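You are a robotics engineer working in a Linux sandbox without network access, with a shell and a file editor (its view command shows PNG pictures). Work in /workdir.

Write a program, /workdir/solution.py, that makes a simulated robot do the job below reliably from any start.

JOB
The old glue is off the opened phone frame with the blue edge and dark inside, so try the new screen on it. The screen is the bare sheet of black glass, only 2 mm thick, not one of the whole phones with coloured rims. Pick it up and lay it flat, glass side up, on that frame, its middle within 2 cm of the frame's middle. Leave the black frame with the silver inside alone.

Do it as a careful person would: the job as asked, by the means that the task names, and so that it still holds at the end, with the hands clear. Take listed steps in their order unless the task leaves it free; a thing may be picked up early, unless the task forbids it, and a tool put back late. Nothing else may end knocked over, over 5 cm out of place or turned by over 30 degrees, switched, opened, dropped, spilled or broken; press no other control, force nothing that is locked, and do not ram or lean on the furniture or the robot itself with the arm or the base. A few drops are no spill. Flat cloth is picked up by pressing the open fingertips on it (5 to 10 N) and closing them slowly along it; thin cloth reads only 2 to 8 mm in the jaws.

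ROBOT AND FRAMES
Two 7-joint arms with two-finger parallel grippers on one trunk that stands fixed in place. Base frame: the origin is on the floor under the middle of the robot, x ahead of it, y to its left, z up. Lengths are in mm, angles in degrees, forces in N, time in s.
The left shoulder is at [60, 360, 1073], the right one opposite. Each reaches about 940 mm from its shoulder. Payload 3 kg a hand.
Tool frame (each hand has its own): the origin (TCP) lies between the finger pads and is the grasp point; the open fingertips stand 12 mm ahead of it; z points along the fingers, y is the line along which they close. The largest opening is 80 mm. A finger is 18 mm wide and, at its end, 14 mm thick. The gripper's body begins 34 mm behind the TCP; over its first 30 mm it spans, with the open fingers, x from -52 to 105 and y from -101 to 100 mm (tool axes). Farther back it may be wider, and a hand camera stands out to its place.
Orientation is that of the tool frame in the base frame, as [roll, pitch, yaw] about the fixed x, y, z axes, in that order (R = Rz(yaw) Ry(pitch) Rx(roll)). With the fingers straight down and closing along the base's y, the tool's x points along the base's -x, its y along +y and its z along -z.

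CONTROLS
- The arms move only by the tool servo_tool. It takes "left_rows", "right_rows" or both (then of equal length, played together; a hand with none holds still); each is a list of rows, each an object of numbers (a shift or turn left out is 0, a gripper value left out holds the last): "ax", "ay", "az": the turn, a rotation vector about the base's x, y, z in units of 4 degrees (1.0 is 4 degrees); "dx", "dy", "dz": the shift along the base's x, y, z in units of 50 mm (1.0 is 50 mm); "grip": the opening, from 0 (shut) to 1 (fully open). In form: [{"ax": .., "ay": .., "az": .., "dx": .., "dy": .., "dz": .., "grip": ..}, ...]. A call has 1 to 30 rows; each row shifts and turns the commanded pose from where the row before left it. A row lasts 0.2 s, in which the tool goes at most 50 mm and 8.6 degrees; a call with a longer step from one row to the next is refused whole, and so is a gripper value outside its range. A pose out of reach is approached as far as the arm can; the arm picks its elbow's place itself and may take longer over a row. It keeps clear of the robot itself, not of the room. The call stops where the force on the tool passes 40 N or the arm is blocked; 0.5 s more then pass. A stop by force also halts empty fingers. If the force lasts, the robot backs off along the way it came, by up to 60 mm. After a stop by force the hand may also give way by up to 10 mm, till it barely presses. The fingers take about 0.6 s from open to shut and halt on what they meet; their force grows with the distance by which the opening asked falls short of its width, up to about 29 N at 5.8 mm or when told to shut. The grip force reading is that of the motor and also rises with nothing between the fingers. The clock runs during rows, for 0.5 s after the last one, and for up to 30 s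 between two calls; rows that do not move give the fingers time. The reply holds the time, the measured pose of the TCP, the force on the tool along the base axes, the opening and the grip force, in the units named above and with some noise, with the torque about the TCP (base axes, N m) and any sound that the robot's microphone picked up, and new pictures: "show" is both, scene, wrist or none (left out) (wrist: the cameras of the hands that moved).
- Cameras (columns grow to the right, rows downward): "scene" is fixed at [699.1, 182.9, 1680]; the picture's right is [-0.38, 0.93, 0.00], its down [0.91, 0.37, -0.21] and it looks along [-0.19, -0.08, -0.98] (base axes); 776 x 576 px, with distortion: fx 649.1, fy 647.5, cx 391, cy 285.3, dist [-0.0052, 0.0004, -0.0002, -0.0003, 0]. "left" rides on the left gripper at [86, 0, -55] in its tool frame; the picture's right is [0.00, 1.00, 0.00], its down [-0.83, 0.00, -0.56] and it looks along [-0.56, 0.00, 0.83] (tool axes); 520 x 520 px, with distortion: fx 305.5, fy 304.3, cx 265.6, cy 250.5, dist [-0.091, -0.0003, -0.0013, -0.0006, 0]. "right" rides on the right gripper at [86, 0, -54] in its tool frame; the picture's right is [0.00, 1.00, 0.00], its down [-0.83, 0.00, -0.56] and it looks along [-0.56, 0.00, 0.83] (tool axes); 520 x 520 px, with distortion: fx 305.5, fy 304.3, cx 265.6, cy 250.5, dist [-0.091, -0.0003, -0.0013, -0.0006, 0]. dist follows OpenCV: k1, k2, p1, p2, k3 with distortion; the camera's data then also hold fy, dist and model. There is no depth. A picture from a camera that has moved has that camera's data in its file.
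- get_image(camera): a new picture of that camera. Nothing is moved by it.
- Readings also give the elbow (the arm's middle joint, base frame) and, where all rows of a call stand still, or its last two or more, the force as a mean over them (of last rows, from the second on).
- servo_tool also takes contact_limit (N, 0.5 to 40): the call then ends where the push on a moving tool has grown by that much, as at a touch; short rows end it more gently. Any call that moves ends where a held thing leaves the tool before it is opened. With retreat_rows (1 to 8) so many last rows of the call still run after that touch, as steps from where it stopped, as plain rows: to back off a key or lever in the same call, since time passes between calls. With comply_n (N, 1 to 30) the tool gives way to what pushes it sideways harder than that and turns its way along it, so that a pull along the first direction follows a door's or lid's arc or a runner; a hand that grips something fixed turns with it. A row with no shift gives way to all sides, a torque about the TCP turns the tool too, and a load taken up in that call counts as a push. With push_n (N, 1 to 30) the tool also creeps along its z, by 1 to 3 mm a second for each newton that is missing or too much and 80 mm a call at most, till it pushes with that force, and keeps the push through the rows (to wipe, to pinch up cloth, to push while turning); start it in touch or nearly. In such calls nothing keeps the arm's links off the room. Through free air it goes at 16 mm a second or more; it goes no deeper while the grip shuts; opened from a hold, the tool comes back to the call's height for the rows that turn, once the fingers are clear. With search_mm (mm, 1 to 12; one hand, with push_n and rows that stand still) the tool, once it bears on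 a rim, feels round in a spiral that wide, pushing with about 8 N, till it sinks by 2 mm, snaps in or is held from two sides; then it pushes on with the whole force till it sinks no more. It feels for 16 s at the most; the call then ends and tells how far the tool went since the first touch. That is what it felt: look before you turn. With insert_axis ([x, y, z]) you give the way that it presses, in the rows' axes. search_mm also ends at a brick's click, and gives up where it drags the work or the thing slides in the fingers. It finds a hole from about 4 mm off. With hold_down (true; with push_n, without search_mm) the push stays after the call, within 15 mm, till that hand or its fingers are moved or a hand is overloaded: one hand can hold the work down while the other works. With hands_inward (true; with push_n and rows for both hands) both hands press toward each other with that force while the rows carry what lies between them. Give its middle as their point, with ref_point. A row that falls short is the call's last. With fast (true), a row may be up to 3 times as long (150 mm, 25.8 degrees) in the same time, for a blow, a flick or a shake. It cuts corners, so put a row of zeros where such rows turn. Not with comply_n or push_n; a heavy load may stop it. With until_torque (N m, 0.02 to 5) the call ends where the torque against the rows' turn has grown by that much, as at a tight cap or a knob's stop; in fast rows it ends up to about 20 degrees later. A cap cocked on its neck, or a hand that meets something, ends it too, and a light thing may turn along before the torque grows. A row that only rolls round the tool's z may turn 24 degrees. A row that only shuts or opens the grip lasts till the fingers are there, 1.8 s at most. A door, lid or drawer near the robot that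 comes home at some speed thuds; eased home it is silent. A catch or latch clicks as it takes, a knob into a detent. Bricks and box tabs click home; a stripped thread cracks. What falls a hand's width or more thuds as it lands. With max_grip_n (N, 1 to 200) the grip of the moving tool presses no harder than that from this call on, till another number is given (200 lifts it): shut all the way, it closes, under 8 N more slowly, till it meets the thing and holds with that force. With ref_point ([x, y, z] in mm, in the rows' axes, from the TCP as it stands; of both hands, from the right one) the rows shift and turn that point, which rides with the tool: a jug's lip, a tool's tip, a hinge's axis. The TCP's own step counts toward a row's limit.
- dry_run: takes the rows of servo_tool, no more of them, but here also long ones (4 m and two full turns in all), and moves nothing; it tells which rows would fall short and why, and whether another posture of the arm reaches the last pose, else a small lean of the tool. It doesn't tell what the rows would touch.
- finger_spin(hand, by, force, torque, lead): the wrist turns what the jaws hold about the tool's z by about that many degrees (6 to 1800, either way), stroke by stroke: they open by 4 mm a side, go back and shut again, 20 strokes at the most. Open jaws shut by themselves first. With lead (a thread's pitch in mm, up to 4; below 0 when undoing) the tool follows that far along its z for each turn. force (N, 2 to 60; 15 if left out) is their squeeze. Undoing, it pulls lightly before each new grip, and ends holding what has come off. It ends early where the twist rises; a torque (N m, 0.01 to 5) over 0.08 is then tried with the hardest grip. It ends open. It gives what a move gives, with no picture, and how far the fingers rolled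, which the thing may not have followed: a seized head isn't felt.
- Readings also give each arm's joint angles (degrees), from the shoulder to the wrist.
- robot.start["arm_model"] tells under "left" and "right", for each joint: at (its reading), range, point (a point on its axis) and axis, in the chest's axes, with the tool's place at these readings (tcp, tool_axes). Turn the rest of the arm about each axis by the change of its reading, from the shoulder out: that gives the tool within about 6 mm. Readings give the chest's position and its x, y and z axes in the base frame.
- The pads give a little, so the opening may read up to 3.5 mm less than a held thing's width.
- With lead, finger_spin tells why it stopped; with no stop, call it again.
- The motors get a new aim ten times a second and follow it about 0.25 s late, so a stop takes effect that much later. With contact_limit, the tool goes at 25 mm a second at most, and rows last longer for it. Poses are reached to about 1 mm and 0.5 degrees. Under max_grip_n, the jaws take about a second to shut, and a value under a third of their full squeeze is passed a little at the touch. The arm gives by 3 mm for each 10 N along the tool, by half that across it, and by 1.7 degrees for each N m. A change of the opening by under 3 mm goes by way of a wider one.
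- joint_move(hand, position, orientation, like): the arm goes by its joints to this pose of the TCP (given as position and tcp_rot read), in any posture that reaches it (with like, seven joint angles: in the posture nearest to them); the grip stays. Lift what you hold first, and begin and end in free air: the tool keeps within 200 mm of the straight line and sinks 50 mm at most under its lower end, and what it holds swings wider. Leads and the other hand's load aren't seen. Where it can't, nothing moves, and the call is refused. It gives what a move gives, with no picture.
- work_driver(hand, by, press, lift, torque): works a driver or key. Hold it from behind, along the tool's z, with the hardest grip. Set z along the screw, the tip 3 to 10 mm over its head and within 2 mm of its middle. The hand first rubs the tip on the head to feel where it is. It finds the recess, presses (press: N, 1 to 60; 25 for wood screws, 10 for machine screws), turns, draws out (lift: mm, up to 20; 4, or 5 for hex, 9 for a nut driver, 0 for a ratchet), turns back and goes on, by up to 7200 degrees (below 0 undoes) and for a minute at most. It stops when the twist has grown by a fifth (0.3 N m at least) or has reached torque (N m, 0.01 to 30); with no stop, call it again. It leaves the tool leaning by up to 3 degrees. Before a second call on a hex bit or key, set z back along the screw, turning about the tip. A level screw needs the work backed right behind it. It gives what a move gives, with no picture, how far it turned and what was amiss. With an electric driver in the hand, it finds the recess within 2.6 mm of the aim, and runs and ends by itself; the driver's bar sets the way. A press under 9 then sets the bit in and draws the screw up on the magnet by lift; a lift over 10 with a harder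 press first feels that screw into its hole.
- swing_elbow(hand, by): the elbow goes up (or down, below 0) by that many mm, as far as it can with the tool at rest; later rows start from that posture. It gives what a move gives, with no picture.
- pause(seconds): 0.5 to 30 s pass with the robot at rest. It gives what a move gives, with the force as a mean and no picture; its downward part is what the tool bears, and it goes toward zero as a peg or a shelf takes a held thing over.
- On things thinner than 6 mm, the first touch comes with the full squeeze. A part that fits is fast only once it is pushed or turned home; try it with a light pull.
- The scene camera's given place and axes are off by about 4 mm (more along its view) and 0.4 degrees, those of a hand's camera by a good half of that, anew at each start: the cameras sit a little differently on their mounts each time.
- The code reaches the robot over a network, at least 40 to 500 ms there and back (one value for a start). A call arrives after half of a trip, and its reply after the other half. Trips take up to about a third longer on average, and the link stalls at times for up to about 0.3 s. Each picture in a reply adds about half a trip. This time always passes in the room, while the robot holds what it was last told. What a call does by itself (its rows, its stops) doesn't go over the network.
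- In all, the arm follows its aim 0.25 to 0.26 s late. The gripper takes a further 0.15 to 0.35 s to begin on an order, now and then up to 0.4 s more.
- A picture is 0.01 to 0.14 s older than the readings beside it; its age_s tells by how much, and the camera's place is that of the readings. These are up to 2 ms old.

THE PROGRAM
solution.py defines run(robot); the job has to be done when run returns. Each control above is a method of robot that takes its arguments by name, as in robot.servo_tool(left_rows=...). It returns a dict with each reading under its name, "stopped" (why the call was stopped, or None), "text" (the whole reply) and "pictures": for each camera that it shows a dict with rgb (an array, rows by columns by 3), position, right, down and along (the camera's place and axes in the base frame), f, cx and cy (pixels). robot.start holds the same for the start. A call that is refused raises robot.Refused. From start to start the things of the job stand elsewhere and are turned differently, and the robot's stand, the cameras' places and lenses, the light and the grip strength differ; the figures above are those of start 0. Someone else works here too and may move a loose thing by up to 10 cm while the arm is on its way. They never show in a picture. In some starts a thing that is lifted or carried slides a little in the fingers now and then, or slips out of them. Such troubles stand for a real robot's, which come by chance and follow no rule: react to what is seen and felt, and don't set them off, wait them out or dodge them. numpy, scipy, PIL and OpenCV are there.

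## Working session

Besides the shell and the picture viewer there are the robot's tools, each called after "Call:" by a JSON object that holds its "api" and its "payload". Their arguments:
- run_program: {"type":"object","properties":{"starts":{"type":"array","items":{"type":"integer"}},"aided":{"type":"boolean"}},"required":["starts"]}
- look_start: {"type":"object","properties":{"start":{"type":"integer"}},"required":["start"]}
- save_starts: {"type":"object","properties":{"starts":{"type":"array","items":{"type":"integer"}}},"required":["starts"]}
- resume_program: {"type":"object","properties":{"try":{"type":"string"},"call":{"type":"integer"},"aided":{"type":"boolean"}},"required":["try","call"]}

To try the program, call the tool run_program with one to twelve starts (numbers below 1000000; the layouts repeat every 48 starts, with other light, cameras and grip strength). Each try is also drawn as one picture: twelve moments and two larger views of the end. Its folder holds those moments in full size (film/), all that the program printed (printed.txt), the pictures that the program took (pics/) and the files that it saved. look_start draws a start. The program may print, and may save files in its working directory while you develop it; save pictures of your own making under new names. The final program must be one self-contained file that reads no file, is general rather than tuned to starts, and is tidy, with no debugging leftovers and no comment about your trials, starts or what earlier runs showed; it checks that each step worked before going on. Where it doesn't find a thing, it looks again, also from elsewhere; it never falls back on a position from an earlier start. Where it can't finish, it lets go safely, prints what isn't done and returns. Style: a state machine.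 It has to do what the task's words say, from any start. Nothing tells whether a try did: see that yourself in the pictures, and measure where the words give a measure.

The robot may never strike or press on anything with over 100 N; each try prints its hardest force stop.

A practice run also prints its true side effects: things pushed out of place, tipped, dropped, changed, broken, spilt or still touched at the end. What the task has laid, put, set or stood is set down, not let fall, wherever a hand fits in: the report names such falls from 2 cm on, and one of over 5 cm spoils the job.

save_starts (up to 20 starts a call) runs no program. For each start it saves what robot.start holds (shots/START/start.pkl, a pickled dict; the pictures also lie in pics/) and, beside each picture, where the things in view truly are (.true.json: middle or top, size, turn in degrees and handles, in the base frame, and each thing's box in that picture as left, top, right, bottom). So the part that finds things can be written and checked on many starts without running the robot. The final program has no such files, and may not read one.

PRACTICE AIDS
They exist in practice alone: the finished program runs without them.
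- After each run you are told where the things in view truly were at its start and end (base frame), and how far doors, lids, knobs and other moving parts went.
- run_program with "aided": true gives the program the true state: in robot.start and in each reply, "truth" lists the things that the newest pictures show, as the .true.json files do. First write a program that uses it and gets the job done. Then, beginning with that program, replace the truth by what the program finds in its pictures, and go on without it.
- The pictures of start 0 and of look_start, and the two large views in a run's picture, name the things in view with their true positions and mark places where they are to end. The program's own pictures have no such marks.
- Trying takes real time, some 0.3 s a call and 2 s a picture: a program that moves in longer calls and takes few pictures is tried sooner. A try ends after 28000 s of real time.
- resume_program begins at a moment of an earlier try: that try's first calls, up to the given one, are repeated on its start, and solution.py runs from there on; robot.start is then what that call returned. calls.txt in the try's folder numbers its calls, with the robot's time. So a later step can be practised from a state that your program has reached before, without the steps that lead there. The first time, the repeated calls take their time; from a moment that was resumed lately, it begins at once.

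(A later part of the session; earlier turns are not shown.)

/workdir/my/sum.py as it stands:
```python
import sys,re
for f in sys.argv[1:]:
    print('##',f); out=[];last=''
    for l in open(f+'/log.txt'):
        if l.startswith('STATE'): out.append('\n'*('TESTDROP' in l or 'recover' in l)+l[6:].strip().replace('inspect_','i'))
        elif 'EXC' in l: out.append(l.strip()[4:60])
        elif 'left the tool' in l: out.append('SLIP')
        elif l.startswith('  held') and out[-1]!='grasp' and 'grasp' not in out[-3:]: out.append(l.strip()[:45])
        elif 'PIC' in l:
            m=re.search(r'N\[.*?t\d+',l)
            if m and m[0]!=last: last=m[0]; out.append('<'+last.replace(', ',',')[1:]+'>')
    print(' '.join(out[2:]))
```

```bash
cd /workdir; python3 my/sum.py runs/007*
```

```text
## runs/007_start12
iframe <[593,211,781] h45 t0> iscreen grasp <[606,261,781] h46 t0> iscreen iscreen grasp 
TESTDROP at 69 
recover iscreen <[683,170,789] h25 t6> iscreen make_room iscreen <[641,181,783] h14 t1> make_room iscreen <[610,216,782] h10 t1> grasp 
TESTDROP at 90 
recover iscreen <[656,174,787] h11 t8> iscreen make_room iscreen <[619,208,782] h5 t1> make_room iscreen <[605,227,782] h3 t1> grasp carry <[605,226,799] h3 t1> lay <[728,117,801] h12 t1> iscreen <[727,119,791] h12 t0> finish
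## runs/007_start17
iframe <[625,242,781] h45 t0> iscreen grasp <[613,214,781] h45 t0> iscreen iscreen grasp 
TESTDROP at 51 
recover iscreen <[687,152,791] h23 t8> iscreen make_room iscreen <[635,211,782] h13 t1> make_room iscreen <[619,230,782] h10 t1> grasp 
recover iscreen grasp 
TESTDROP at 71 
recover iscreen <[679,169,788] h11 t8> iscreen make_room iscreen <[614,173,782] h11 t1> make_room iscreen <[588,202,782] h9 t1> grasp carry <[589,203,798] h8 t1> lay <[728,119,799] h12 t1> iscreen <[728,118,791] h12 t0> finish
## runs/007_start23
iframe <[597,218,781] h45 t0> iscreen grasp 
TESTDROP at 50 SLIP 
recover iscreen <[647,180,786] h32 t9> iscreen make_room iscreen <[626,198,782] h26 t1> make_room iscreen <[616,222,782] h17 t1> grasp 
TESTDROP at 102 SLIP 
recover iscreen <[643,196,782] h16 t1> make_room iscreen <[618,224,782] h13 t1> grasp carry <[617,222,798] h13 t1> lay <[728,119,799] h12 t1> iscreen <[728,118,791] h12 t0> finish
## runs/007_start5
iframe <[629,226,781] h45 t0> iscreen make_room iscreen <[625,229,781] h45 t0> grasp 
TESTDROP at 89 
recover iscreen <[665,184,787] h32 t9> iscreen make_room iscreen <[644,194,782] h32 t2> make_room iscreen <[620,221,781] h25 t0> grasp 
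TESTDROP at 69 
recover iscreen <[675,168,788] h19 t7> iscreen make_room iscreen <[636,186,783] h10 t1> make_room iscreen <[608,221,782] h4 t1> grasp carry <[608,221,798] h4 t1> lay <[726,119,799] h12 t1> iscreen <[726,119,791] h12 t0> finish
```

```bash
cd /workdir; grep -n 'stopped' runs/007_start17/log.txt | grep -v 'as much as' | cut -c1-220; n=$(grep -n 'STATE recover' runs/007_start17/log.txt | sed -n 2p | cut -d: -f1); sed -n "$((n-9)),$((n+1))p" runs/007_start17/log.txt | cut -c1-170; echo; awk '/STATE make_room/{c++; if(c==1||c==3){print p; k=11}} k>0{print;k--} {p=$0}' runs/007_start17/log.txt | sed 's/F \[[0-9., ]*\] h.*shift/shift/' | cut -c1-150
```

```text
150:    #57 l 2 ['max_grip_n'] t 122.3 [618.8, 230.4, 792.3] [-180.0, -0.2, -169.6] F [0.4, 0.1, 0.9] o 73.9 g 0.0 stopped in row 1 (left hand): the force on the tool passed its limit at 40 N (the readings
STATE grasp
    #53 l 5 [] t 114.9 [618.7, 229.1, 819.5] [-180.0, -0.3, -169.6] F [-0.6, -0.4, -0.4] o 79.9 g 0.0 
  PIC left  N[619, 230, 782] h10 t1 E[735, 220, 783] h75 t0 B[727, 119, 786] h12 t0
    #54 l 2 [] t 116.5 [618.9, 230.5, 800.7] [-180.0, -0.3, -169.5] F [-0.6, -0.4, -0.4] o 79.9 g 0.2 
    #55 l 12 ['contact_limit'] t 119.1 [619.0, 230.3, 792.3] [-180.0, -0.3, -169.6] F [-0.7, 0.5, 0.5] o 79.9 g 0.1 stopped in row 9 (left hand): the force on the tool ch
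  PIC left  N[619, 230, 782] h10 t1 E[735, 220, 783] h75 t0 B[727, 119, 786] h12 t0
    #56 l 4 ['push_n'] t 121.2 [619.2, 230.3, 792.3] [-180.0, -0.2, -169.6] F [-0.6, 0.5, 2.7] o 79.9 g 0.0 
    #57 l 2 ['max_grip_n'] t 122.3 [618.8, 230.4, 792.3] [-180.0, -0.2, -169.6] F [0.4, 0.1, 0.9] o 73.9 g 0.0 stopped in row 1 (left hand): the force on the tool passed 
  = bench 779.8922559801797 S [619.2, 230.2, 783.3] h10.4 t0.7 seen0.91 sup0.89 F [726.7, 118.3, 790.9] h12.1 t0.0 seen1.00 sup1.00 cam [-1.4, 0.0, 1.6] shift [-17.0, 21.
STATE recover
    #58 l 2 ['max_grip_n'] t 123.7 [618.8, 230.4, 792.3] [-180.0, -0.2, -169.6] F [0.1, 0.4, -0.5] o 80.3 g 0.1 

  = bench 779.8922559801797 S [686.4, 150.6, 789.9] h23.4 t4.1 seen0.67 sup0.60 shift [-63.0, 71.0]
STATE make_room
    #28 l 5 [] t 62.5 [686.3, 151.5, 827.8] [180.0, -0.1, -156.6] F [-0.5, 0.2, 0.5] o 80.0 g 0.1 
  PIC left  N[687, 152, 791] h23 t8 B[727, 119, 786] h12 t0
    #29 l 2 ['max_grip_n'] t 66.3 [686.3, 151.9, 827.7] [179.9, -0.1, -156.6] F [-0.4, 0.8, -0.8] o 15.8 g 0.1 
    #30 l 2 [] t 67.5 [686.6, 163.5, 810.3] [180.0, -0.1, -156.6] F [-0.7, -0.3, -0.7] o 15.8 g 0.0 
    #31 l 15 ['contact_limit'] t 69.7 [686.7, 162.6, 804.4] [180.0, -0.1, -156.6] F [-0.1, 0.3, 0.5] o 15.8 g 0.0 stopped in row 7 (left hand): the fo
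    #32 l 4 ['push_n'] t 71.3 [686.9, 162.4, 804.2] [-179.9, 0.0, -156.6] F [1.2, -0.5, 4.4] o 16.0 g 0.4 
    #33 l 30 ['push_n'] t 78.1 [627.6, 228.0, 795.3] [-179.9, 0.0, -156.6] F [0.8, 0.0, 2.8] o 16.0 g 0.6 
    #34 l 3 ['push_n'] t 79.5 [623.4, 232.7, 795.1] [-179.8, 0.0, -156.7] F [0.3, -1.5, 4.9] o 16.1 g 1.2 
    #35 l 4 [] t 81.1 [622.3, 234.2, 805.1] [179.8, -0.3, -156.6] F [-0.1, 0.0, -0.8] o 16.0 g 0.0 
    #36 l 1 [] t 82.1 [621.9, 234.2, 832.5] [179.8, -0.3, -156.6] F [-1.0, 0.0, -0.7] o 16.0 g 0.1 
  = bench 779.8922559801797 S [678.7, 167.7, 787.1] h11.6 t3.4 seen0.71 sup0.62 shift [-67.0, 3.0]
STATE make_room
    #81 l 5 [] t 163.7 [678.7, 168.4, 824.1] [179.9, -0.3, -168.1] F [0.3, -0.4, -0.6] o 80.2 g 0.1 
  PIC left  N[679, 169, 788] h11 t8 B[727, 119, 786] h12 t0 E[735, 220, 783] h75 t0
    #82 l 2 ['max_grip_n'] t 168.0 [678.6, 168.3, 824.4] [179.9, -0.3, -168.1] F [-1.1, -0.5, 0.8] o 15.8 g 0.1 
    #83 l 2 [] t 169.2 [676.1, 177.1, 808.5] [-179.9, 0.0, -168.5] F [0.1, -0.3, 0.0] o 15.8 g 0.1 
    #84 l 15 ['contact_limit'] t 171.4 [677.8, 176.4, 803.3] [-179.8, 0.1, -168.5] F [0.1, 0.4, 0.8] o 15.7 g 0.0 stopped in row 7 (left hand): the fo
    #85 l 4 ['push_n'] t 172.9 [677.5, 176.5, 802.8] [-179.7, 0.1, -168.6] F [-1.0, 0.7, 4.1] o 15.7 g 0.1 
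    #86 l 24 ['push_n'] t 178.5 [609.8, 179.5, 799.0] [-179.8, 0.1, -168.5] F [0.2, 0.1, 0.8] o 15.8 g 0.1 
    #87 l 4 [] t 180.1 [610.5, 179.2, 811.3] [-179.8, 0.1, -168.5] F [-0.1, 0.5, -0.4] o 15.8 g 0.0 
    #88 l 1 [] t 181.1 [610.5, 179.1, 832.0] [-179.9, 0.1, -168.6] F [0.1, -1.0, -1.5] o 15.8 g 0.1 
    #89 l 2 ['max_grip_n'] t 182.9 [610.6, 179.2, 832.2] [-179.9, 0.1, -168.5] F [0.7, 0.1, -0.2] o 79.7 g 0.0 
```

```bash
cd /workdir && ls && wc -l src/*.py && cat src/a_vision.py
```

```text
my
pics
runs
shots
solution.py
src
start0
  454 src/a_vision.py
  395 src/b_job.py
   57 src/c_dev.py
   12 src/d_drop.py
  918 total
"""Lay the new phone screen on the opened frame with the blue edge.

A state machine finds both things, slides the screen to a free spot if the fingers have no room
beside it, pinches it by its long edges, carries it low to the frame, sets it down and checks it.
Lengths are in mm and angles in degrees, in the base frame unless said otherwise.
"""
import itertools
from collections import namedtuple

import cv2
import numpy as np
from scipy import ndimage, optimize
from scipy.spatial.transform import Rotation

# "edge" tells how far under the top face the outermost part of the side begins and ends.
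Shape = namedtuple("Shape", "length width corner thickness edge")
SCREEN = Shape(158.0, 71.0, 6.5, 2.0, (0.0, 2.0))
FRAME = Shape(162.0, 75.0, 9.0, 9.0, (2.0, 7.0))
MAT_THICKNESS = 2.0

FULL_OPENING = 80.0
TIP_AHEAD = 12.0
FINGER_WIDTH = 18.0
FINGER_THICKNESS = 15.0
# Outline of an open finger as its hand's camera sees it, in the tool frame.
FINGER_OUTLINE = np.array([[7.3, 55.1, -4.5], [6.9, 55.2, 6.3], [5.9, 55.7, 11.6], [6.0, 40.1, 11.6],
                           [-7.7, 40.2, 11.5], [-7.6, 39.4, 5.4], [-4.4, 39.2, 0.9], [-6.9, 38.9, -3.8]]) + [0.5, 0, 0]
FINGERS_DOWN = np.diag([-1.0, 1.0, -1.0])
UP = np.array([0.0, 0.0, 1.0])

# How far a fit may stray from its guess: height in mm, tilt in degrees.
LEVEL_KNOWN = (0.05, 0.02)
LEVEL_FREE = (15.0, 0.02)
MAY_LEAN = (6.0, 3.0)


# ---------------------------------------------------------------- geometry

def turned(heading):
    return Rotation.from_euler("z", heading, degrees=True).as_matrix()


def half_turn(angle):
    """The angle brought into -90..90, for things that look the same from both ends."""
    return (angle + 90.0) % 180.0 - 90.0


class Slab:
    """A flat thing with round corners: the middle of its top face and its axes (x along it, z up)."""

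    def __init__(self, shape, middle, axes):
        self.shape, self.middle, self.axes = shape, np.array(middle, float), axes
        self.seen = 0.0      # share of the outline that was in sight
        self.support = 0.0   # share of the outline that lay on an edge in the picture

    @property
    def heading(self):
        return np.degrees(np.arctan2(self.axes[1, 0], self.axes[0, 0]))

    @property
    def tilt(self):
        return np.degrees(np.arccos(min(1.0, self.axes[2, 2])))

    def world(self, points):
        return self.middle + points @ self.axes.T

    def local(self, points):
        return (points - self.middle) @ self.axes

    def level(self, height):
        return Slab(self.shape, [*self.middle[:2], height], turned(self.heading))

    def moved(self, step):
        turn = Rotation.from_rotvec(step[3:], degrees=True).as_matrix()
        return Slab(self.shape, self.world(step[:3]), self.axes @ turn)

    def distance_to(self, other):
        return np.linalg.norm((other.middle - self.middle)[:2])

    def angle_to(self, other):
        return abs(half_turn(other.heading - self.heading))

    def outside(self, points):
        """How far points lie outside the outline; negative inside."""
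        length, width, corner = self.shape[:3]
        over = np.abs(self.local(points)[..., :2]) - [length / 2 - corner, width / 2 - corner]
        return np.linalg.norm(np.maximum(over, 0), axis=-1) + np.minimum(over.max(-1), 0) - corner

    def covers(self, points, eye, margin):
        """Which points lie in line with this slab, seen from the eye."""
        rays = points - eye
        share = ((self.middle - eye) @ self.axes[:, 2]) / (rays @ self.axes[:, 2])
        return self.outside(eye + rays * share[..., None]) < margin

    def outline(self, eye):
        """Points of the silhouette seen from the eye and their outward normals, in the slab's axes."""
        length, width, corner = self.shape[:3]
        a, b = length / 2 - corner, width / 2 - corner
        quarter = [(x, width / 2, 0, 1) for x in np.linspace(2, a - 1, 18)]
        quarter += [(length / 2, y, 1, 0) for y in np.linspace(2, b - 1, 9)]
        quarter += [(a + corner * np.cos(t), b + corner * np.sin(t), np.cos(t), np.sin(t))
                    for t in np.radians([30, 60])]
        rows = np.concatenate([np.array(quarter) * [sx, sy, sx, sy] for sx in (1, -1) for sy in (1, -1)])
        points, normals = np.pad(rows[:, :2], ((0, 0), (0, 1))), np.pad(rows[:, 2:], ((0, 0), (0, 1)))
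        side_shows = np.sum((self.local(eye) - points) * normals, axis=1) > 0
        points[:, 2] = -np.where(side_shows, self.shape.edge[1], self.shape.edge[0])
        return points, normals


def lattice(half_x, half_y, cell):
    """Points of a flat grid round the origin; rows run along x, columns along y."""
    xs, ys = (np.arange(-int(half / cell), int(half / cell) + 1) * cell for half in (half_x, half_y))
    x, y = np.meshgrid(xs, ys, indexing="ij")
    return np.stack([x, y, np.zeros_like(x)], -1).astype(float)


# ---------------------------------------------------------------- pictures

class View:
    """A picture with its camera. A hand's view also knows the tool's pose and opening."""

    def __init__(self, picture, tool=None):
        self.picture, self.tool = picture, tool
        self.rgb = np.asarray(picture["rgb"], np.float32)
        self.axes = np.array([picture[name] for name in ("right", "down", "along")], float)
        self.remount(np.zeros(3))

    def remount(self, error):
        """Place the camera, given how far it sits off its mount (tool frame)."""
        self.eye = np.array(self.picture["position"], float)
        self.clear = np.ones(self.rgb.shape[:2], np.uint8)
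        if self.tool is not None:
            self.eye += self.tool.axes @ error
            self._hide_gripper()

    def _hide_gripper(self):
        inner = self.tool.opening / 2
        pad = [(x, inner + y, z) for x in (-9, 9) for y in (-2, 17) for z in (-8, 13)]
        link = [(x, inner + y, z) for x in (-12, 12) for y, z in ((0, -6), (17, -6), (4, -36), (32, -36))]
        parts = [np.array(part) * [1, side, 1] for part in (pad, link) for side in (1, -1)]
        parts += [np.array([(x, y + dy, -34) for x in (30, -40) for dy in (0, 11)]) for y in range(-60, 60, 10)]
        for part in parts:
            pixels, ahead = self.project(self.tool.position + part @ self.tool.axes.T)
            if ahead.sum() > 2:
                cv2.fillConvexPoly(self.clear, cv2.convexHull(np.round(pixels[ahead]).astype(np.int32)), 0)

    def project(self, points):
        """Pixels of points, and whether each lies where the lens model holds."""
        cam = self.picture
        seen = (points - self.eye) @ self.axes.T
        depth = np.maximum(seen[..., 2], 1.0)
        x, y = np.clip(seen[..., 0] / depth, -5, 5), np.clip(seen[..., 1] / depth, -5, 5)
        k1, k2, p1, p2, k3 = cam.get("dist", np.zeros(5))
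        r2 = x * x + y * y
        gain = 1 + r2 * (k1 + r2 * (k2 + r2 * k3))
        u = x * gain + 2 * p1 * x * y + p2 * (r2 + 2 * x * x)
        v = y * gain + 2 * p2 * x * y + p1 * (r2 + 2 * y * y)
        pixels = np.stack([cam["f"] * u + cam["cx"], cam.get("fy", cam["f"]) * v + cam["cy"]], -1)
        return pixels, (seen[..., 2] > 1) & (r2 < 3)

    def sample(self, points):
        """Colours at a two-dimensional array of points, and whether each is in sight."""
        pixels, ahead = self.project(points)
        pixels = pixels.astype(np.float32)
        rgb = cv2.remap(self.rgb, pixels, None, cv2.INTER_LINEAR, borderMode=cv2.BORDER_REPLICATE)
        return rgb, ahead & (cv2.remap(self.clear, pixels, None, cv2.INTER_NEAREST) > 0)

    def pixel_size(self, points):
        return np.maximum((points - self.eye) @ self.axes[2], 1.0) / self.picture["f"]


def warmth(rgb):
    """Well above zero on the orange bench and the red mat, below it on glass, frames and the robot."""
    return (rgb[..., 0] - rgb[..., 2]) / (rgb[..., 0] + rgb[..., 2] + 20.0)


def is_warm(rgb):
    return warmth(rgb) > 0.06


def workspace(height, cell):
    """A level grid over all that the arms may reach in front of the robot."""
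    return lattice(520, 900, cell) + [600.0, 0.0, height]


def bench_height(pairs, heights):
    """The height of the level plane on which the pairs of views agree best."""
    def agreement(height):
        grid, total = workspace(height, 5.0), 0.0
        for pair in pairs:
            (one, in_one), (two, in_two) = (view.sample(grid) for view in pair)
            both = ndimage.binary_erosion(in_one & in_two, iterations=4)
            if both.sum() > 400:
                one, two = (warmth(rgb) - cv2.GaussianBlur(warmth(rgb), (0, 0), 6) for rgb in (one, two))
                total += np.corrcoef(one[both], two[both])[0, 1]
        return total
    return float(max(heights, key=agreement))


def mount_error(views):
    """How far a hand's camera sits off its stated place, from where its open fingers show."""
    tool = views[0].tool
    eye = (np.array(views[0].picture["position"]) - tool.position) @ tool.axes
    starts, runs = FINGER_OUTLINE[:-1, None], np.diff(FINGER_OUTLINE, axis=0)[:, None]
    points = starts + runs * np.linspace(0.08, 0.92, 8)[:, None]
    normals = np.cross(points - eye, runs)
    normals /= np.linalg.norm(normals, axis=-1, keepdims=True)
    points, normals = (np.concatenate([a, a * [1, -1, 1]]).reshape(-1, 3) for a in (points, normals))

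    def contrast(errors, width):
        total = 0.0
        for view in views:
            origin = view.tool.position + view.eye - np.array(view.picture["position"])
            beside, on = (view.sample(origin + (points + side * normals - errors[:, None]) @ view.tool.axes.T)[0]
                          for side in (width, -width))
            total = total + np.tanh((beside[..., 0] - on[..., 0]) / 60).mean(1)
        return total

    best = np.zeros(3)
    for count, step, width in ((9, 1.2, 1.0), (4, 0.5, 0.45), (3, 0.15, 0.4)):
        errors = best + step * np.array(list(itertools.product(range(-count, count + 1), repeat=3)))
        best = errors[np.argmax(contrast(errors, width))]
    return best


# ---------------------------------------------------------------- finding things

def cross_sections(view, slab, offsets):
    """Colours across the slab's outline, one row for each outline point, and which rows are in sight."""
    points, normals = slab.outline(view.eye)
    rgb, in_sight = view.sample(slab.world(points[:, None] + offsets[:, None] * normals[:, None]))
    return rgb, in_sight.all(1)


def find_edges(view, slab, reach, ignore):
    """For each outline point: the offset of the best edge within reach, whether in sight, whether found."""
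    step = 0.2
    blur = max(0.3, 0.8 * float(view.pixel_size(slab.middle)))
    offsets = np.arange(-reach - 2 * blur, reach + 2 * blur, step)
    rgb, in_sight = cross_sections(view, slab, offsets)
    if ignore is not None:
        in_sight &= ~ignore.covers(slab.world(slab.outline(view.eye)[0]), view.eye, 1.5)
    change = ndimage.gaussian_filter1d(rgb, blur / step, axis=1, order=1, mode="nearest") * blur / step
    strength = change[..., 0] - change[..., 2]
    if slab.shape is SCREEN:
        strength = np.maximum(strength, 0.6 * change.mean(-1))
    best = np.argmax(strength * np.exp(-0.5 * (offsets / reach) ** 2), axis=1)
    rows = np.arange(len(best))
    for _ in range(4):
        best = np.clip(best, 1, len(offsets) - 2)
        best += np.argmax([strength[rows, best + k] for k in (-1, 0, 1)], axis=0) - 1
    found = in_sight & (strength[rows, best] > 2.5) & (np.abs(offsets[best]) <= reach)
    return offsets[best], in_sight, found


def fit(view, guess, slack, reach=8.0, ignore=None):
    """Move a slab onto the edges in a picture, leaving out what lies in line with the slab to ignore."""
    spread = np.array([30.0, 30.0, slack[0], slack[1], slack[1], 15.0])
    finest = max(1.5, 2 * float(view.pixel_size(guess.middle)))
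    step, slab = np.zeros(6), guess.moved(np.zeros(6))
    for share in (1.0, 0.7, 0.4, 0.0):
        points, normals = slab.outline(view.eye)
        now = max(finest, share * reach)
        offsets, in_sight, found = find_edges(view, slab, now, ignore)
        slab.seen, slab.support = in_sight.mean(), 0.0
        if found.sum() < 8:
            break
        points, normals = points[found], normals[found]
        edges = slab.world(points + offsets[found, None] * normals)
        noise = 0.15 + 0.35 * view.pixel_size(edges)

        def misses(trial):
            moved = guess.moved(trial)
            eye, rays = moved.local(view.eye), (edges - view.eye) @ moved.axes
            hits = eye + rays * ((points[:, 2] - eye[2]) / rays[:, 2])[:, None]
            return np.sum((hits - points) * normals, axis=1) / noise

        for scale in (2.0 * now, now, 0.6 * now):
            weights = 0.4 / (1 + (misses(step) * noise / (0.5 * scale)) ** 2)
            step = optimize.least_squares(lambda s: np.r_[weights * misses(s), s / spread], step, method="lm").x
        slab = guess.moved(step)
        slab.seen, slab.support = in_sight.mean(), np.sum(np.abs(misses(step)) < 2.5) / len(found)
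    return slab


def stamp(mask, pattern):
    """For each cell, the sum of the mask under the pattern laid with its middle on that cell."""
    return cv2.filter2D(mask.astype(np.float32), -1, pattern.astype(np.float32), borderType=cv2.BORDER_CONSTANT)


def phone_shapes(view, shape, height, ignore=None):
    """Rough places of phone-sized patches that stand out from the bench and the mat."""
    cell = 3.0
    grid = workspace(height, cell)
    rgb, in_sight = view.sample(grid)
    inside = np.where(in_sight, np.where(is_warm(rgb), -2.0, 1.0), 0.0)
    around = np.where(in_sight, np.where(is_warm(rgb), 0.0, 1.0), 0.6)
    if ignore is not None:
        known = ignore.covers(grid, view.eye, 1.5)
        inside[known], around[known] = 0.7, 0.1
    patch = lattice(102, 102, cell)
    headings = np.arange(-90, 90, 4.0)
    scores = []
    for heading in headings:
        outside = Slab(shape, np.zeros(3), turned(heading)).outside(patch)
        core, ring = outside < -1, (outside > 2) & (outside < 11)
        scores.append(stamp(inside, core / core.sum()) - stamp(around, ring / ring.sum()))
    which, score = np.argmax(scores, axis=0), np.max(scores, axis=0)
    places = []
    while len(places) < 10 and score.max() > 0.4:
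        at = np.unravel_index(np.argmax(score), score.shape)
        places.append(Slab(shape, grid[at], turned(headings[which[at]])))
        score[places[-1].outside(grid) < 0] = 0
    return places


Looks = namedtuple("Looks", "dark lines ribs blue rim")


def looks(view, slab):
    """What tells the phone-sized things apart, or None if too little of the slab is in sight.

    dark: brightness of the darker part of its face against the surroundings; lines: share of the face
    with fine bright lines; ribs: brightness just inside the edge against that further in; blue: how
    much bluer the edge is than the face; rim: how much a pale or green rim stands out.
    """
    offsets = np.arange(-30, 7.1, 0.5)
    rgb, in_sight = cross_sections(view, slab, offsets)
    if in_sight.mean() < 0.4:
        return None
    rgb = ndimage.gaussian_filter1d(rgb[in_sight], 1.0, axis=1)

    def band(low, high):
        return rgb[:, (offsets >= low) & (offsets <= high)]

    face, visible = view.sample(slab.world(lattice(slab.shape.length / 2 - 5, slab.shape.width / 2 - 4, 1.0)))
    grey = cv2.GaussianBlur(face.mean(-1), (0, 0), 0.8)
    plain = ndimage.grey_opening(np.pad(grey, 7, mode="edge"), size=7)[7:-7, 7:-7]
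    edge, inner, outer = band(-3, 3), band(-7, -5).mean(1), band(5, 7).mean(1)
    pale = edge[..., 2].max(1) - np.maximum(inner[:, 2], outer[:, 2])
    green_axis = np.array([-0.45, 0.85, -0.35])
    green = (edge @ green_axis).max(1) - np.maximum(inner @ green_axis, outer @ green_axis)
    return Looks(
        dark=np.percentile(grey[visible], 10) / np.median(outer[:, 0] + 1),
        lines=np.mean(((grey - plain) / (plain + 20) > 0.3)[visible]),
        ribs=np.median((band(-10, -3.5).mean(-1).max(1) + 5) / (np.median(band(-30, -12).mean(-1), axis=1) + 5)),
        blue=np.median(np.median(warmth(band(-30, -12)), axis=1) - warmth(band(-3, 0)).min(1)),
        rim=np.percentile(np.maximum(pale, 2 * green), 65) / np.median(outer[:, 0] + 1))


def find_frame(view, bench):
    """The opened frame with the blue edge: dark inside, with bright ribs along its sides."""
    frames = []
    for guess in phone_shapes(view, FRAME, bench + MAT_THICKNESS + FRAME.thickness):
        slab = fit(view, guess, LEVEL_FREE)
        seen = looks(view, slab)
        if seen and slab.support > 0.75 * slab.seen and seen.ribs > 1.5 and seen.lines > 0.035 and seen.blue > -0.06:
            frames.append(slab)
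    return max(frames, key=lambda slab: slab.support, default=None)


def is_bare_glass(seen):
    return seen is not None and seen.dark < 0.42 and seen.lines < 0.025 and 0.85 < seen.ribs < 1.13


def find_screen(view, bench, frame=None):
    """The bare glass: plain, dark but for glare, with no rim, and too thin to be a whole phone."""
    screens = []
    for guess in phone_shapes(view, SCREEN, bench + SCREEN.thickness, frame):
        if frame is not None and frame.outside(guess.world(guess.outline(view.eye)[0])).min() < 0:
            slab = fit(view, guess.level(frame.middle[2]), LEVEL_KNOWN, ignore=frame)
            slab = fit(view, slab, LEVEL_KNOWN if frame.outside(slab.middle) < -3 else MAY_LEAN, 4.0, frame)
            right = slab.support > max(0.08, 0.6 * slab.seen) and is_bare_glass(looks(view, slab))
        else:
            slab = fit(view, guess, LEVEL_FREE, ignore=frame)
            seen = looks(view, slab)
            thin = slab.middle[2] - bench < 4 + 0.02 * (view.eye[2] - bench)
            right = thin and slab.support > 0.65 * slab.seen and is_bare_glass(seen) and seen.rim < 0.1
        if right:
            screens.append(slab)
    return max(screens, key=lambda slab: slab.support, default=None)


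def still_there(view, slab, ignore):
    """Whether the slab's edges show where they were, as far as they are in sight."""
    _, in_sight, found = find_edges(view, slab, 3.5, ignore)
    return in_sight.mean() < 0.15 or found.sum() > 0.68 * in_sight.sum()


def is_seated(view, frame):
    """Whether plain glass covers the whole inside of the frame and sticks out nowhere."""
    frame = fit(view, frame, LEVEL_KNOWN, 3.0)
    inside = Slab(SCREEN, frame.middle + UP, frame.axes)
    return frame.seen > 0.8 and frame.support > 0.8 * frame.seen and is_bare_glass(looks(view, inside))


# ---------------------------------------------------------------- room for the fingers

def without_specks(mask, least):
    labels, _ = ndimage.label(mask)
    return mask & (np.bincount(labels.ravel())[labels] >= least)


def hull(mask):
    filled = np.zeros(mask.shape, np.uint8)
    if mask.any():
        cv2.fillConvexPoly(filled, cv2.convexHull(cv2.findNonZero(mask.astype(np.uint8))), 1)
    return filled > 0


class Surroundings:
    """A map of what lies round the screen, in the screen's axes, one cell for each square mm."""

    def __init__(self, view, screen, bench):
        self.screen = screen.level(bench)
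        self.cells = lattice(200, 220, 1.0)
        points = self.screen.world(self.cells)
        rgb, in_sight = view.sample(points)
        own = screen.covers(points, view.eye, 2.0)
        warm = is_warm(rgb) & in_sight
        yellowness = (rgb[..., 1] - rgb[..., 2]) / np.maximum(rgb[..., 0] - rgb[..., 2], 5.0)
        self.bench = hull(without_specks(ndimage.binary_opening(warm & (yellowness > 0.25), iterations=4), 2000))
        red = ndimage.binary_opening(warm & (yellowness < 0.1) & self.bench, iterations=2)
        self.mat = hull(without_specks(red, 250))
        self.things = without_specks(self.bench & in_sight & ~warm & ~own, 20)
        self.unseen = ~in_sight & ~own

    def _fingers_blocked(self, margin):
        """For each shift of the screen, the area under the open fingertips that isn't bare bench."""
        patch = np.abs(lattice(20, 70, 1.0))
        tips = ((patch[..., 0] <= FINGER_WIDTH / 2 + margin) & (patch[..., 1] >= SCREEN.width / 2)
                & (patch[..., 1] <= FULL_OPENING / 2 + FINGER_THICKNESS + margin))
        return stamp(self.mat | self.things | ~self.bench, tips) + 0.1 * stamp(self.unseen, tips)

    @property
    def _here(self):
        return tuple(size // 2 for size in self.cells.shape[:2])

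    def has_room(self):
        return self._fingers_blocked(2.0)[self._here] < 6

    def shift_to_room(self):
        """The shortest slide that gives the fingers room, bumps nothing and stays well on the bench."""
        footprint = Slab(SCREEN, np.zeros(3), np.eye(3)).outside(lattice(90, 50, 1.0)) < 1.5
        on_mat, on_things = stamp(self.mat, footprint), stamp(self.things, footprint)
        from_edge = ndimage.distance_transform_edt(self.bench)
        on_the_way = 3 * on_things + np.maximum(on_mat - on_mat[self._here], 0)
        distance = np.linalg.norm(self.cells, axis=-1)
        cost = (distance + self._fingers_blocked(7.0) + 0.2 * on_mat + 0.01 * stamp(self.unseen, footprint)
                + 30 * np.maximum(min(55.0, from_edge[self._here]) - from_edge, 0))
        steps = (np.round(self.cells[..., :2] * share).astype(int) + self._here for share in np.linspace(0.05, 1, 20))
        cost += np.max([on_the_way[at[..., 0], at[..., 1]] for at in steps], axis=0)
        cost[distance > 140] = np.inf
        return self.screen.axes @ self.cells[np.unravel_index(np.argmin(cost), cost.shape)]
```

```bash
cd /workdir && cat src/b_job.py
```

```text
# ---------------------------------------------------------------- the arms

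LOOK_HEIGHT = 140.0      # of the fingertips over the bench, for an overview
CLOSE_HEIGHT = 25.0      # of the fingertips over the screen, for the last look
CARRY_CLEARANCE = 7.0    # of the carried screen over the frame
GRIP_FORCE = 20.0
TOUCH_FORCE = 3.0
SLIDE_FORCE = 4.0
HEADING_RANGE = {"left": (-170.0, 95.0), "right": (-70.0, 190.0)}

Tool = namedtuple("Tool", "position axes opening")


class Trouble(Exception):
    """A move did not go as asked."""


def tool_of(reading, side):
    axes = Rotation.from_euler("xyz", reading[side + "_tcp_rot"], degrees=True).as_matrix()
    return Tool(np.array(reading[side + "_position"], float), axes, reading[side + "_opening"])


def fingers_down(heading):
    return turned(heading) @ FINGERS_DOWN


class Hand:
    """One arm with its gripper and camera."""

    def __init__(self, robot, side):
        self.robot, self.side = robot, side
        self.tool = tool_of(robot.start, side)
        self.shoulder = np.add(robot.start["chest position"], robot.start["arm_model"][side]["point"][0])
        self.first_view = View(robot.start["pictures"][side], self.tool)
        self.finger_views = [self.first_view]
        self.camera_error = np.zeros(3)

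    @property
    def heading(self):
        return np.degrees(np.arctan2(-self.tool.axes[1, 0], -self.tool.axes[0, 0]))

    @property
    def holds_screen(self):
        return SCREEN.width - 4.5 < self.tool.opening < SCREEN.width + 2

    def heading_along(self, slab):
        """The nearest heading along the slab that the wrist allows."""
        heading = self.heading + half_turn(slab.heading - self.heading)
        low, high = HEADING_RANGE[self.side]
        return heading + 180 * (heading < low) - 180 * (heading > high)

    def play(self, rows, **options):
        """Run servo rows; tells whether they were stopped early."""
        reply = self.robot.servo_tool(**{self.side + "_rows": rows}, **options)
        self.tool = tool_of(reply, self.side)
        return reply["stopped"] is not None

    def stroke(self, position, axes=None, pace=35.0, **options):
        """Go straight toward a pose, about pace mm a row; tells whether it was stopped early."""
        shift = position - self.tool.position
        turn = np.zeros(3) if axes is None else Rotation.from_matrix(axes @ self.tool.axes.T).as_rotvec(degrees=True)
        count = int(max(np.linalg.norm(shift) / pace, np.linalg.norm(turn) / min(7.0, pace / 2))) + 1
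        shares = [1.0] * count if count < 3 else [0.5] + [1.0] * (count - 1) + [0.5]
        whole = np.r_[shift / 50, turn / 4] / count
        rows = [dict(zip(("dx", "dy", "dz", "ax", "ay", "az"), (whole * share).tolist())) for share in shares]
        return any(self.play(rows[first:first + 30], **options) for first in range(0, len(rows), 30))

    def move(self, position, axes=None, pace=35.0, within=6.0):
        """Go through free air to a pose, correcting until it is reached."""
        for _ in range(3):
            if self.stroke(position, axes, pace):
                raise Trouble("the arm was stopped on its way")
            if np.linalg.norm(position - self.tool.position) < within:
                return
        if np.linalg.norm(position - self.tool.position) > within + 2:
            raise Trouble("the arm cannot reach the place")

    def rise(self, height):
        if self.tool.position[2] < height - 5:
            self.stroke(self.tool.position + min(12.0, height - self.tool.position[2]) * UP, pace=6.0)
            self.stroke(np.r_[self.tool.position[:2], height])

    def touch_down(self, depth):
        """Sink slowly by up to depth; tells whether the hand met something."""
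        return self.stroke(self.tool.position - depth * UP, pace=1.5, contact_limit=TOUCH_FORCE)

    def press(self, force):
        self.play([{}] * 4, push_n=force)

    def open_to(self, opening, **options):
        self.play([{"grip": opening / FULL_OPENING}, {}], max_grip_n=GRIP_FORCE, **options)

    def look(self):
        view = View(self.robot.get_image(camera=self.side)["pictures"][self.side], self.tool)
        view.remount(self.camera_error)
        return view

    def calibrate(self, view):
        """Improve the camera's place with one more view of the open fingers."""
        if len(self.finger_views) < 4 and view.tool.opening > FULL_OPENING - 1:
            self.finger_views.append(view)
            self.camera_error = mount_error(self.finger_views)
            for earlier in self.finger_views:
                earlier.remount(self.camera_error)

    def park(self):
        """Wait high in front of the own shoulder, out of the way of the other hand and the scene camera."""
        spot = self.shoulder * [1, 0.7, 1] + [380, 0, -25]
        self.rise(spot[2] - 60)
        self.move(spot, fingers_down(0), within=30.0)


# ---------------------------------------------------------------- the job

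class Job:
    """The state machine. Each state is a method that returns the next state, or None at the end."""

    MAX_STATES = 70
    MAX_TROUBLES = 6
    MAX_SEARCHES = 3
    MAX_NUDGES = 3

    def __init__(self, robot):
        self.robot = robot
        self.hands = [Hand(robot, side) for side in ("left", "right")]
        self.hand = self.hands[0]
        self.bench = None        # height of the bench top
        self.screen = None
        self.frame = None
        self.held = None         # the screen in the tool frame, while the fingers are shut on it
        self.picked_at = None    # the tool's pose when they shut
        self.shift = None        # the slide that makes room
        self.searches = 0
        self.nudges = 0

    def run(self):
        state, troubles = self.survey, 0
        for _ in range(self.MAX_STATES):
            try:
                state = state()
            except (Trouble, self.robot.Refused) as trouble:
                troubles += 1
                if troubles >= self.MAX_TROUBLES:
                    return self.give_up(str(trouble))
                state = self.recover
            if state is None:
                return None
        return self.give_up("too many attempts failed")

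    # ---- helpers

    def over(self, point, height):
        """The TCP's place for fingertips at this height over the point."""
        return point + (TIP_AHEAD + height) * UP

    def overview(self, point, heading, height=LOOK_HEIGHT):
        hand, axes = self.hand, fingers_down(heading)
        spot = self.over(np.r_[point[:2], self.bench], height) + 15 * axes[:, 0]
        hand.rise(spot[2] - 40)
        hand.move(spot, axes, within=25.0)
        view = hand.look()
        hand.calibrate(view)
        return view

    def note_things(self, view):
        self.frame = self.frame or find_frame(view, self.bench)
        self.screen = self.screen or find_screen(view, self.bench)
        return self.frame is not None and self.screen is not None

    def take_nearest_hand(self, *points):
        self.hand = min(self.hands, key=lambda hand: max(np.linalg.norm(p - hand.shoulder) for p in points))
        for hand in self.hands:
            if hand is not self.hand:
                hand.park()

    def screen_in_hand(self):
        tool = self.hand.tool
        return Slab(SCREEN, tool.position + tool.axes @ self.held.middle, tool.axes @ self.held.axes)

    def note_held(self, screen):
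        tool = self.hand.tool
        axes = screen.axes if screen.axes[:, 1] @ tool.axes[:, 1] > 0 else screen.axes @ turned(180)
        self.held = Slab(SCREEN, (screen.middle - tool.position) @ tool.axes, tool.axes.T @ axes)

    def check_hold(self):
        """Look at the carried screen and note how it sits in the fingers."""
        if not self.hand.holds_screen:
            raise Trouble("the screen slipped out of the fingers")
        view = self.hand.look()
        expected = self.screen_in_hand()
        fits = [fit(view, expected, MAY_LEAN, reach, self.frame) for reach in (2.0, 6.0, 14.0)]
        seen = max(fits, key=lambda slab: slab.support)
        corners = expected.outline(view.eye)[0]
        has_slid = np.linalg.norm(seen.world(corners) - expected.world(corners), axis=1).max() > 2.5
        if has_slid and seen.support > 0.6 * seen.seen:
            self.note_held(seen)
        return view

    def pose_over_frame(self, clearance):
        """The tool's pose that holds the screen level and centred, this far over the frame."""
        held = self.held
        axes = turned(self.hand.heading_along(self.frame)) @ held.axes.T
        if axes[2, 2] < -np.cos(np.radians(1.2)):
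            axes = fingers_down(np.degrees(np.arctan2(-axes[1, 0], -axes[0, 0])))
        return self.frame.middle + (clearance + SCREEN.thickness) * UP - axes @ held.middle, axes

    def drag(self, point, shift, turn=0.0):
        """Press the fingertips lightly on the glass at a point and slide it."""
        hand = self.hand
        heading = hand.heading_along(self.screen)
        hand.open_to(16.0)
        hand.move(self.over(point, 8), fingers_down(heading), pace=10.0, within=2.0)
        if hand.touch_down(20.0):
            hand.press(SLIDE_FORCE)
            hand.stroke(hand.tool.position + shift, turned(turn) @ hand.tool.axes, pace=3.0, push_n=SLIDE_FORCE)
            middle = point + shift + turned(turn) @ (self.screen.middle - point)
            self.screen = Slab(SCREEN, middle, turned(turn) @ self.screen.axes)
        hand.rise(self.bench + TIP_AHEAD + 40)
        hand.open_to(FULL_OPENING)

    def close_look(self):
        """Come down to just over the screen; tells whether it still lies where it was seen."""
        hand, screen = self.hand, self.screen
        hand.move(self.over(screen.middle, CLOSE_HEIGHT), fingers_down(hand.heading_along(screen)))
        self.screen = fit(hand.look(), screen, (2.0, 1.0), 5.0, self.frame)
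        return self.screen.support > 0.6 * self.screen.seen and self.screen.distance_to(screen) < 3.5

    def let_go(self):
        """Open the hand and lift it clear; a screen that it still holds is first put back where it lay."""
        hand = self.hand
        if self.held is not None:
            hand.play([{}] * 2)
            if hand.holds_screen:
                spot = np.r_[self.picked_at.position[:2], self.pose_over_frame(CARRY_CLEARANCE)[0][2]]
                hand.stroke(np.r_[hand.tool.position[:2], spot[2]], pace=5.0)
                if hand.holds_screen and not hand.stroke(spot, self.picked_at.axes, pace=15.0) or hand.holds_screen:
                    hand.touch_down(hand.tool.position[2] - self.picked_at.position[2] + 2)
            self.screen, self.held = self.screen_in_hand(), None
            if not hand.holds_screen:
                hand.rise(self.bench + TIP_AHEAD + 40)
        elif hand.tool.opening < SCREEN.width - 5:
            hand.rise(self.bench + TIP_AHEAD + 40)
        hand.open_to(FULL_OPENING)
        hand.rise(self.bench + TIP_AHEAD + 40)

    # ---- states

    def survey(self):
        scene = View(self.robot.start["pictures"]["scene"])
        views = [scene] + [hand.first_view for hand in self.hands]
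        lowest_hand = min(hand.tool.position[2] for hand in self.hands)
        self.bench = bench_height(list(itertools.combinations(views, 2)), lowest_hand - np.arange(30, 450, 5))
        return self.choose_hand if any(self.note_things(view) for view in views) else self.search

    def search(self):
        """Look again for what is missing: with the arms out of the way, then from above the bench."""
        self.searches += 1
        if self.searches > self.MAX_SEARCHES:
            return self.give_up("the %s was not found" % ("screen" if self.screen is None else "frame"))
        for hand in self.hands:
            hand.park()
        scene = View(self.robot.get_image(camera="scene")["pictures"]["scene"])
        if self.note_things(scene):
            return self.choose_hand
        grid = workspace(self.bench, 20.0)
        rgb, in_sight = scene.sample(grid)
        on_bench = ndimage.uniform_filter((is_warm(rgb) & in_sight).astype(float), 7) > 0.3
        for spot in grid[::7, ::9][on_bench[::7, ::9]]:
            if 350 < min(np.linalg.norm((spot - hand.shoulder)[:2]) for hand in self.hands) < 740:
                self.take_nearest_hand(spot)
                if self.note_things(self.overview(spot, 0.0, 220.0)):
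                    return self.choose_hand
        return self.search

    def choose_hand(self):
        self.take_nearest_hand(self.screen.middle, self.frame.middle)
        return self.inspect_frame

    def inspect_frame(self):
        view = self.overview(self.frame.middle, self.hand.heading_along(self.frame), 0.75 * LOOK_HEIGHT)
        frame = find_frame(view, self.bench)
        if frame is None and self.screen.distance_to(self.frame) < SCREEN.length:
            frame = fit(view, self.frame, LEVEL_KNOWN, 12.0, self.screen)
            frame = frame if frame.support > max(0.15, 0.7 * frame.seen) else None
        if frame is None:
            self.frame = None
            return self.search
        in_the_middle = frame.distance_to(self.frame) < 30
        self.frame, self.bench = frame, frame.middle[2] - FRAME.thickness - MAT_THICKNESS
        return self.inspect_screen if in_the_middle else self.inspect_frame

    def inspect_screen(self):
        view = self.overview(self.screen.middle, self.hand.heading_along(self.screen))
        if is_seated(view, self.frame):
            return self.finish
        expected, self.screen = self.screen, find_screen(view, self.bench, self.frame)
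        if self.screen is None:
            return self.search
        if self.screen.distance_to(expected) > 30 or self.screen.angle_to(expected) > 20:
            return self.inspect_screen
        if not still_there(view, self.frame, self.screen):
            return self.inspect_frame
        if self.frame.outside(self.screen.middle) < -3:
            off, askew = self.screen.distance_to(self.frame), self.screen.angle_to(self.frame)
            good = off < 4 and askew < 3 or self.nudges >= self.MAX_NUDGES and off < 15
            return self.finish if good else self.nudge
        around = Surroundings(view, self.screen, self.bench)
        if around.has_room():
            return self.grasp
        self.shift = around.shift_to_room()
        return self.make_room if np.linalg.norm(self.shift) > 2 else self.grasp

    def make_room(self):
        """A fingertip on the mat or on another thing would stay above the glass, so slide the glass away."""
        if self.close_look():
            downhill = self.screen.axes[:, 2] * [1, 1, 0] / max(0.08, np.sin(np.radians(self.screen.tilt)))
            self.drag(self.screen.middle + 12 * downhill, self.shift)
        return self.inspect_screen

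    def grasp(self):
        if not self.close_look():
            return self.inspect_screen
        hand, screen = self.hand, self.screen
        hand.move(self.over(screen.middle, 5), fingers_down(hand.heading_along(screen)), pace=10.0, within=1.0)
        if not hand.touch_down(screen.middle[2] - self.bench + 12):
            raise Trouble("the fingers did not meet the bench")
        self.screen = screen = fit(hand.look(), screen, (2.0, 1.0), 5.0, self.frame)
        along, across, _ = np.abs(screen.local(hand.tool.position))
        if screen.support < 0.6 * screen.seen or along > 8 or across > (FULL_OPENING - SCREEN.width) / 2:
            return self.inspect_screen
        hand.press(2.0)
        hand.open_to(SCREEN.width - 12)
        if not hand.holds_screen:
            return self.recover
        self.picked_at = hand.tool
        centred = screen.middle - hand.tool.axes[:, 1] * ((screen.middle - hand.tool.position) @ hand.tool.axes[:, 1])
        self.note_held(Slab(SCREEN, centred, screen.axes))
        return self.carry

    def carry(self):
        """Lift the screen just high enough, check that it is held and the frame is there, and take it over."""
        hand = self.hand
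        hand.move(np.r_[hand.tool.position[:2], self.pose_over_frame(CARRY_CLEARANCE)[0][2]], pace=7.0)
        if not still_there(self.check_hold(), self.frame, self.screen_in_hand()):
            self.let_go()
            return self.inspect_frame
        position, axes = self.pose_over_frame(CARRY_CLEARANCE)
        if self.screen_in_hand().tilt > 2 or position[2] > hand.tool.position[2] + 2:
            level = Rotation.align_vectors(UP, self.screen_in_hand().axes[:, 2])[0].as_matrix()
            hand.move(np.r_[hand.tool.position[:2], position[2]], level @ hand.tool.axes, pace=7.0)
        hand.move(position, axes, pace=20.0)
        return self.lay

    def lay(self):
        hand = self.hand
        self.check_hold()
        hand.move(*self.pose_over_frame(4.0), pace=5.0, within=0.8)
        if not hand.touch_down(9.0):
            self.let_go()
            return self.inspect_frame
        self.screen, self.held = self.screen_in_hand(), None
        self.let_go()
        return self.inspect_screen

    def nudge(self):
        """The screen lies on the frame but off its middle: ease it into place."""
        screen, frame = self.screen, self.frame
        self.nudges += 1
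        point = (screen.middle + np.r_[frame.middle[:2], screen.middle[2]]) / 2
        turn = half_turn(frame.heading - screen.heading)
        goal = frame.middle + turned(turn) @ (point - screen.middle)
        self.hand.move(self.over(point, CLOSE_HEIGHT), fingers_down(self.hand.heading_along(screen)))
        self.drag(point, (goal - point) * [1, 1, 0], turn)
        return self.inspect_screen

    def recover(self):
        self.let_go()
        return self.search if self.screen is None or self.frame is None else self.inspect_screen

    def finish(self):
        print("Done: the screen lies flat on the frame with the blue edge.")

    def give_up(self, reason):
        try:
            self.let_go()
            self.hand.rise(self.bench + LOOK_HEIGHT)
        except self.robot.Refused as refusal:
            print("The hand could not be lifted clear:", refusal)
        print("Not done: the screen is not laid on the frame, because %s." % reason)


def run(robot):
    Job(robot).run()
```

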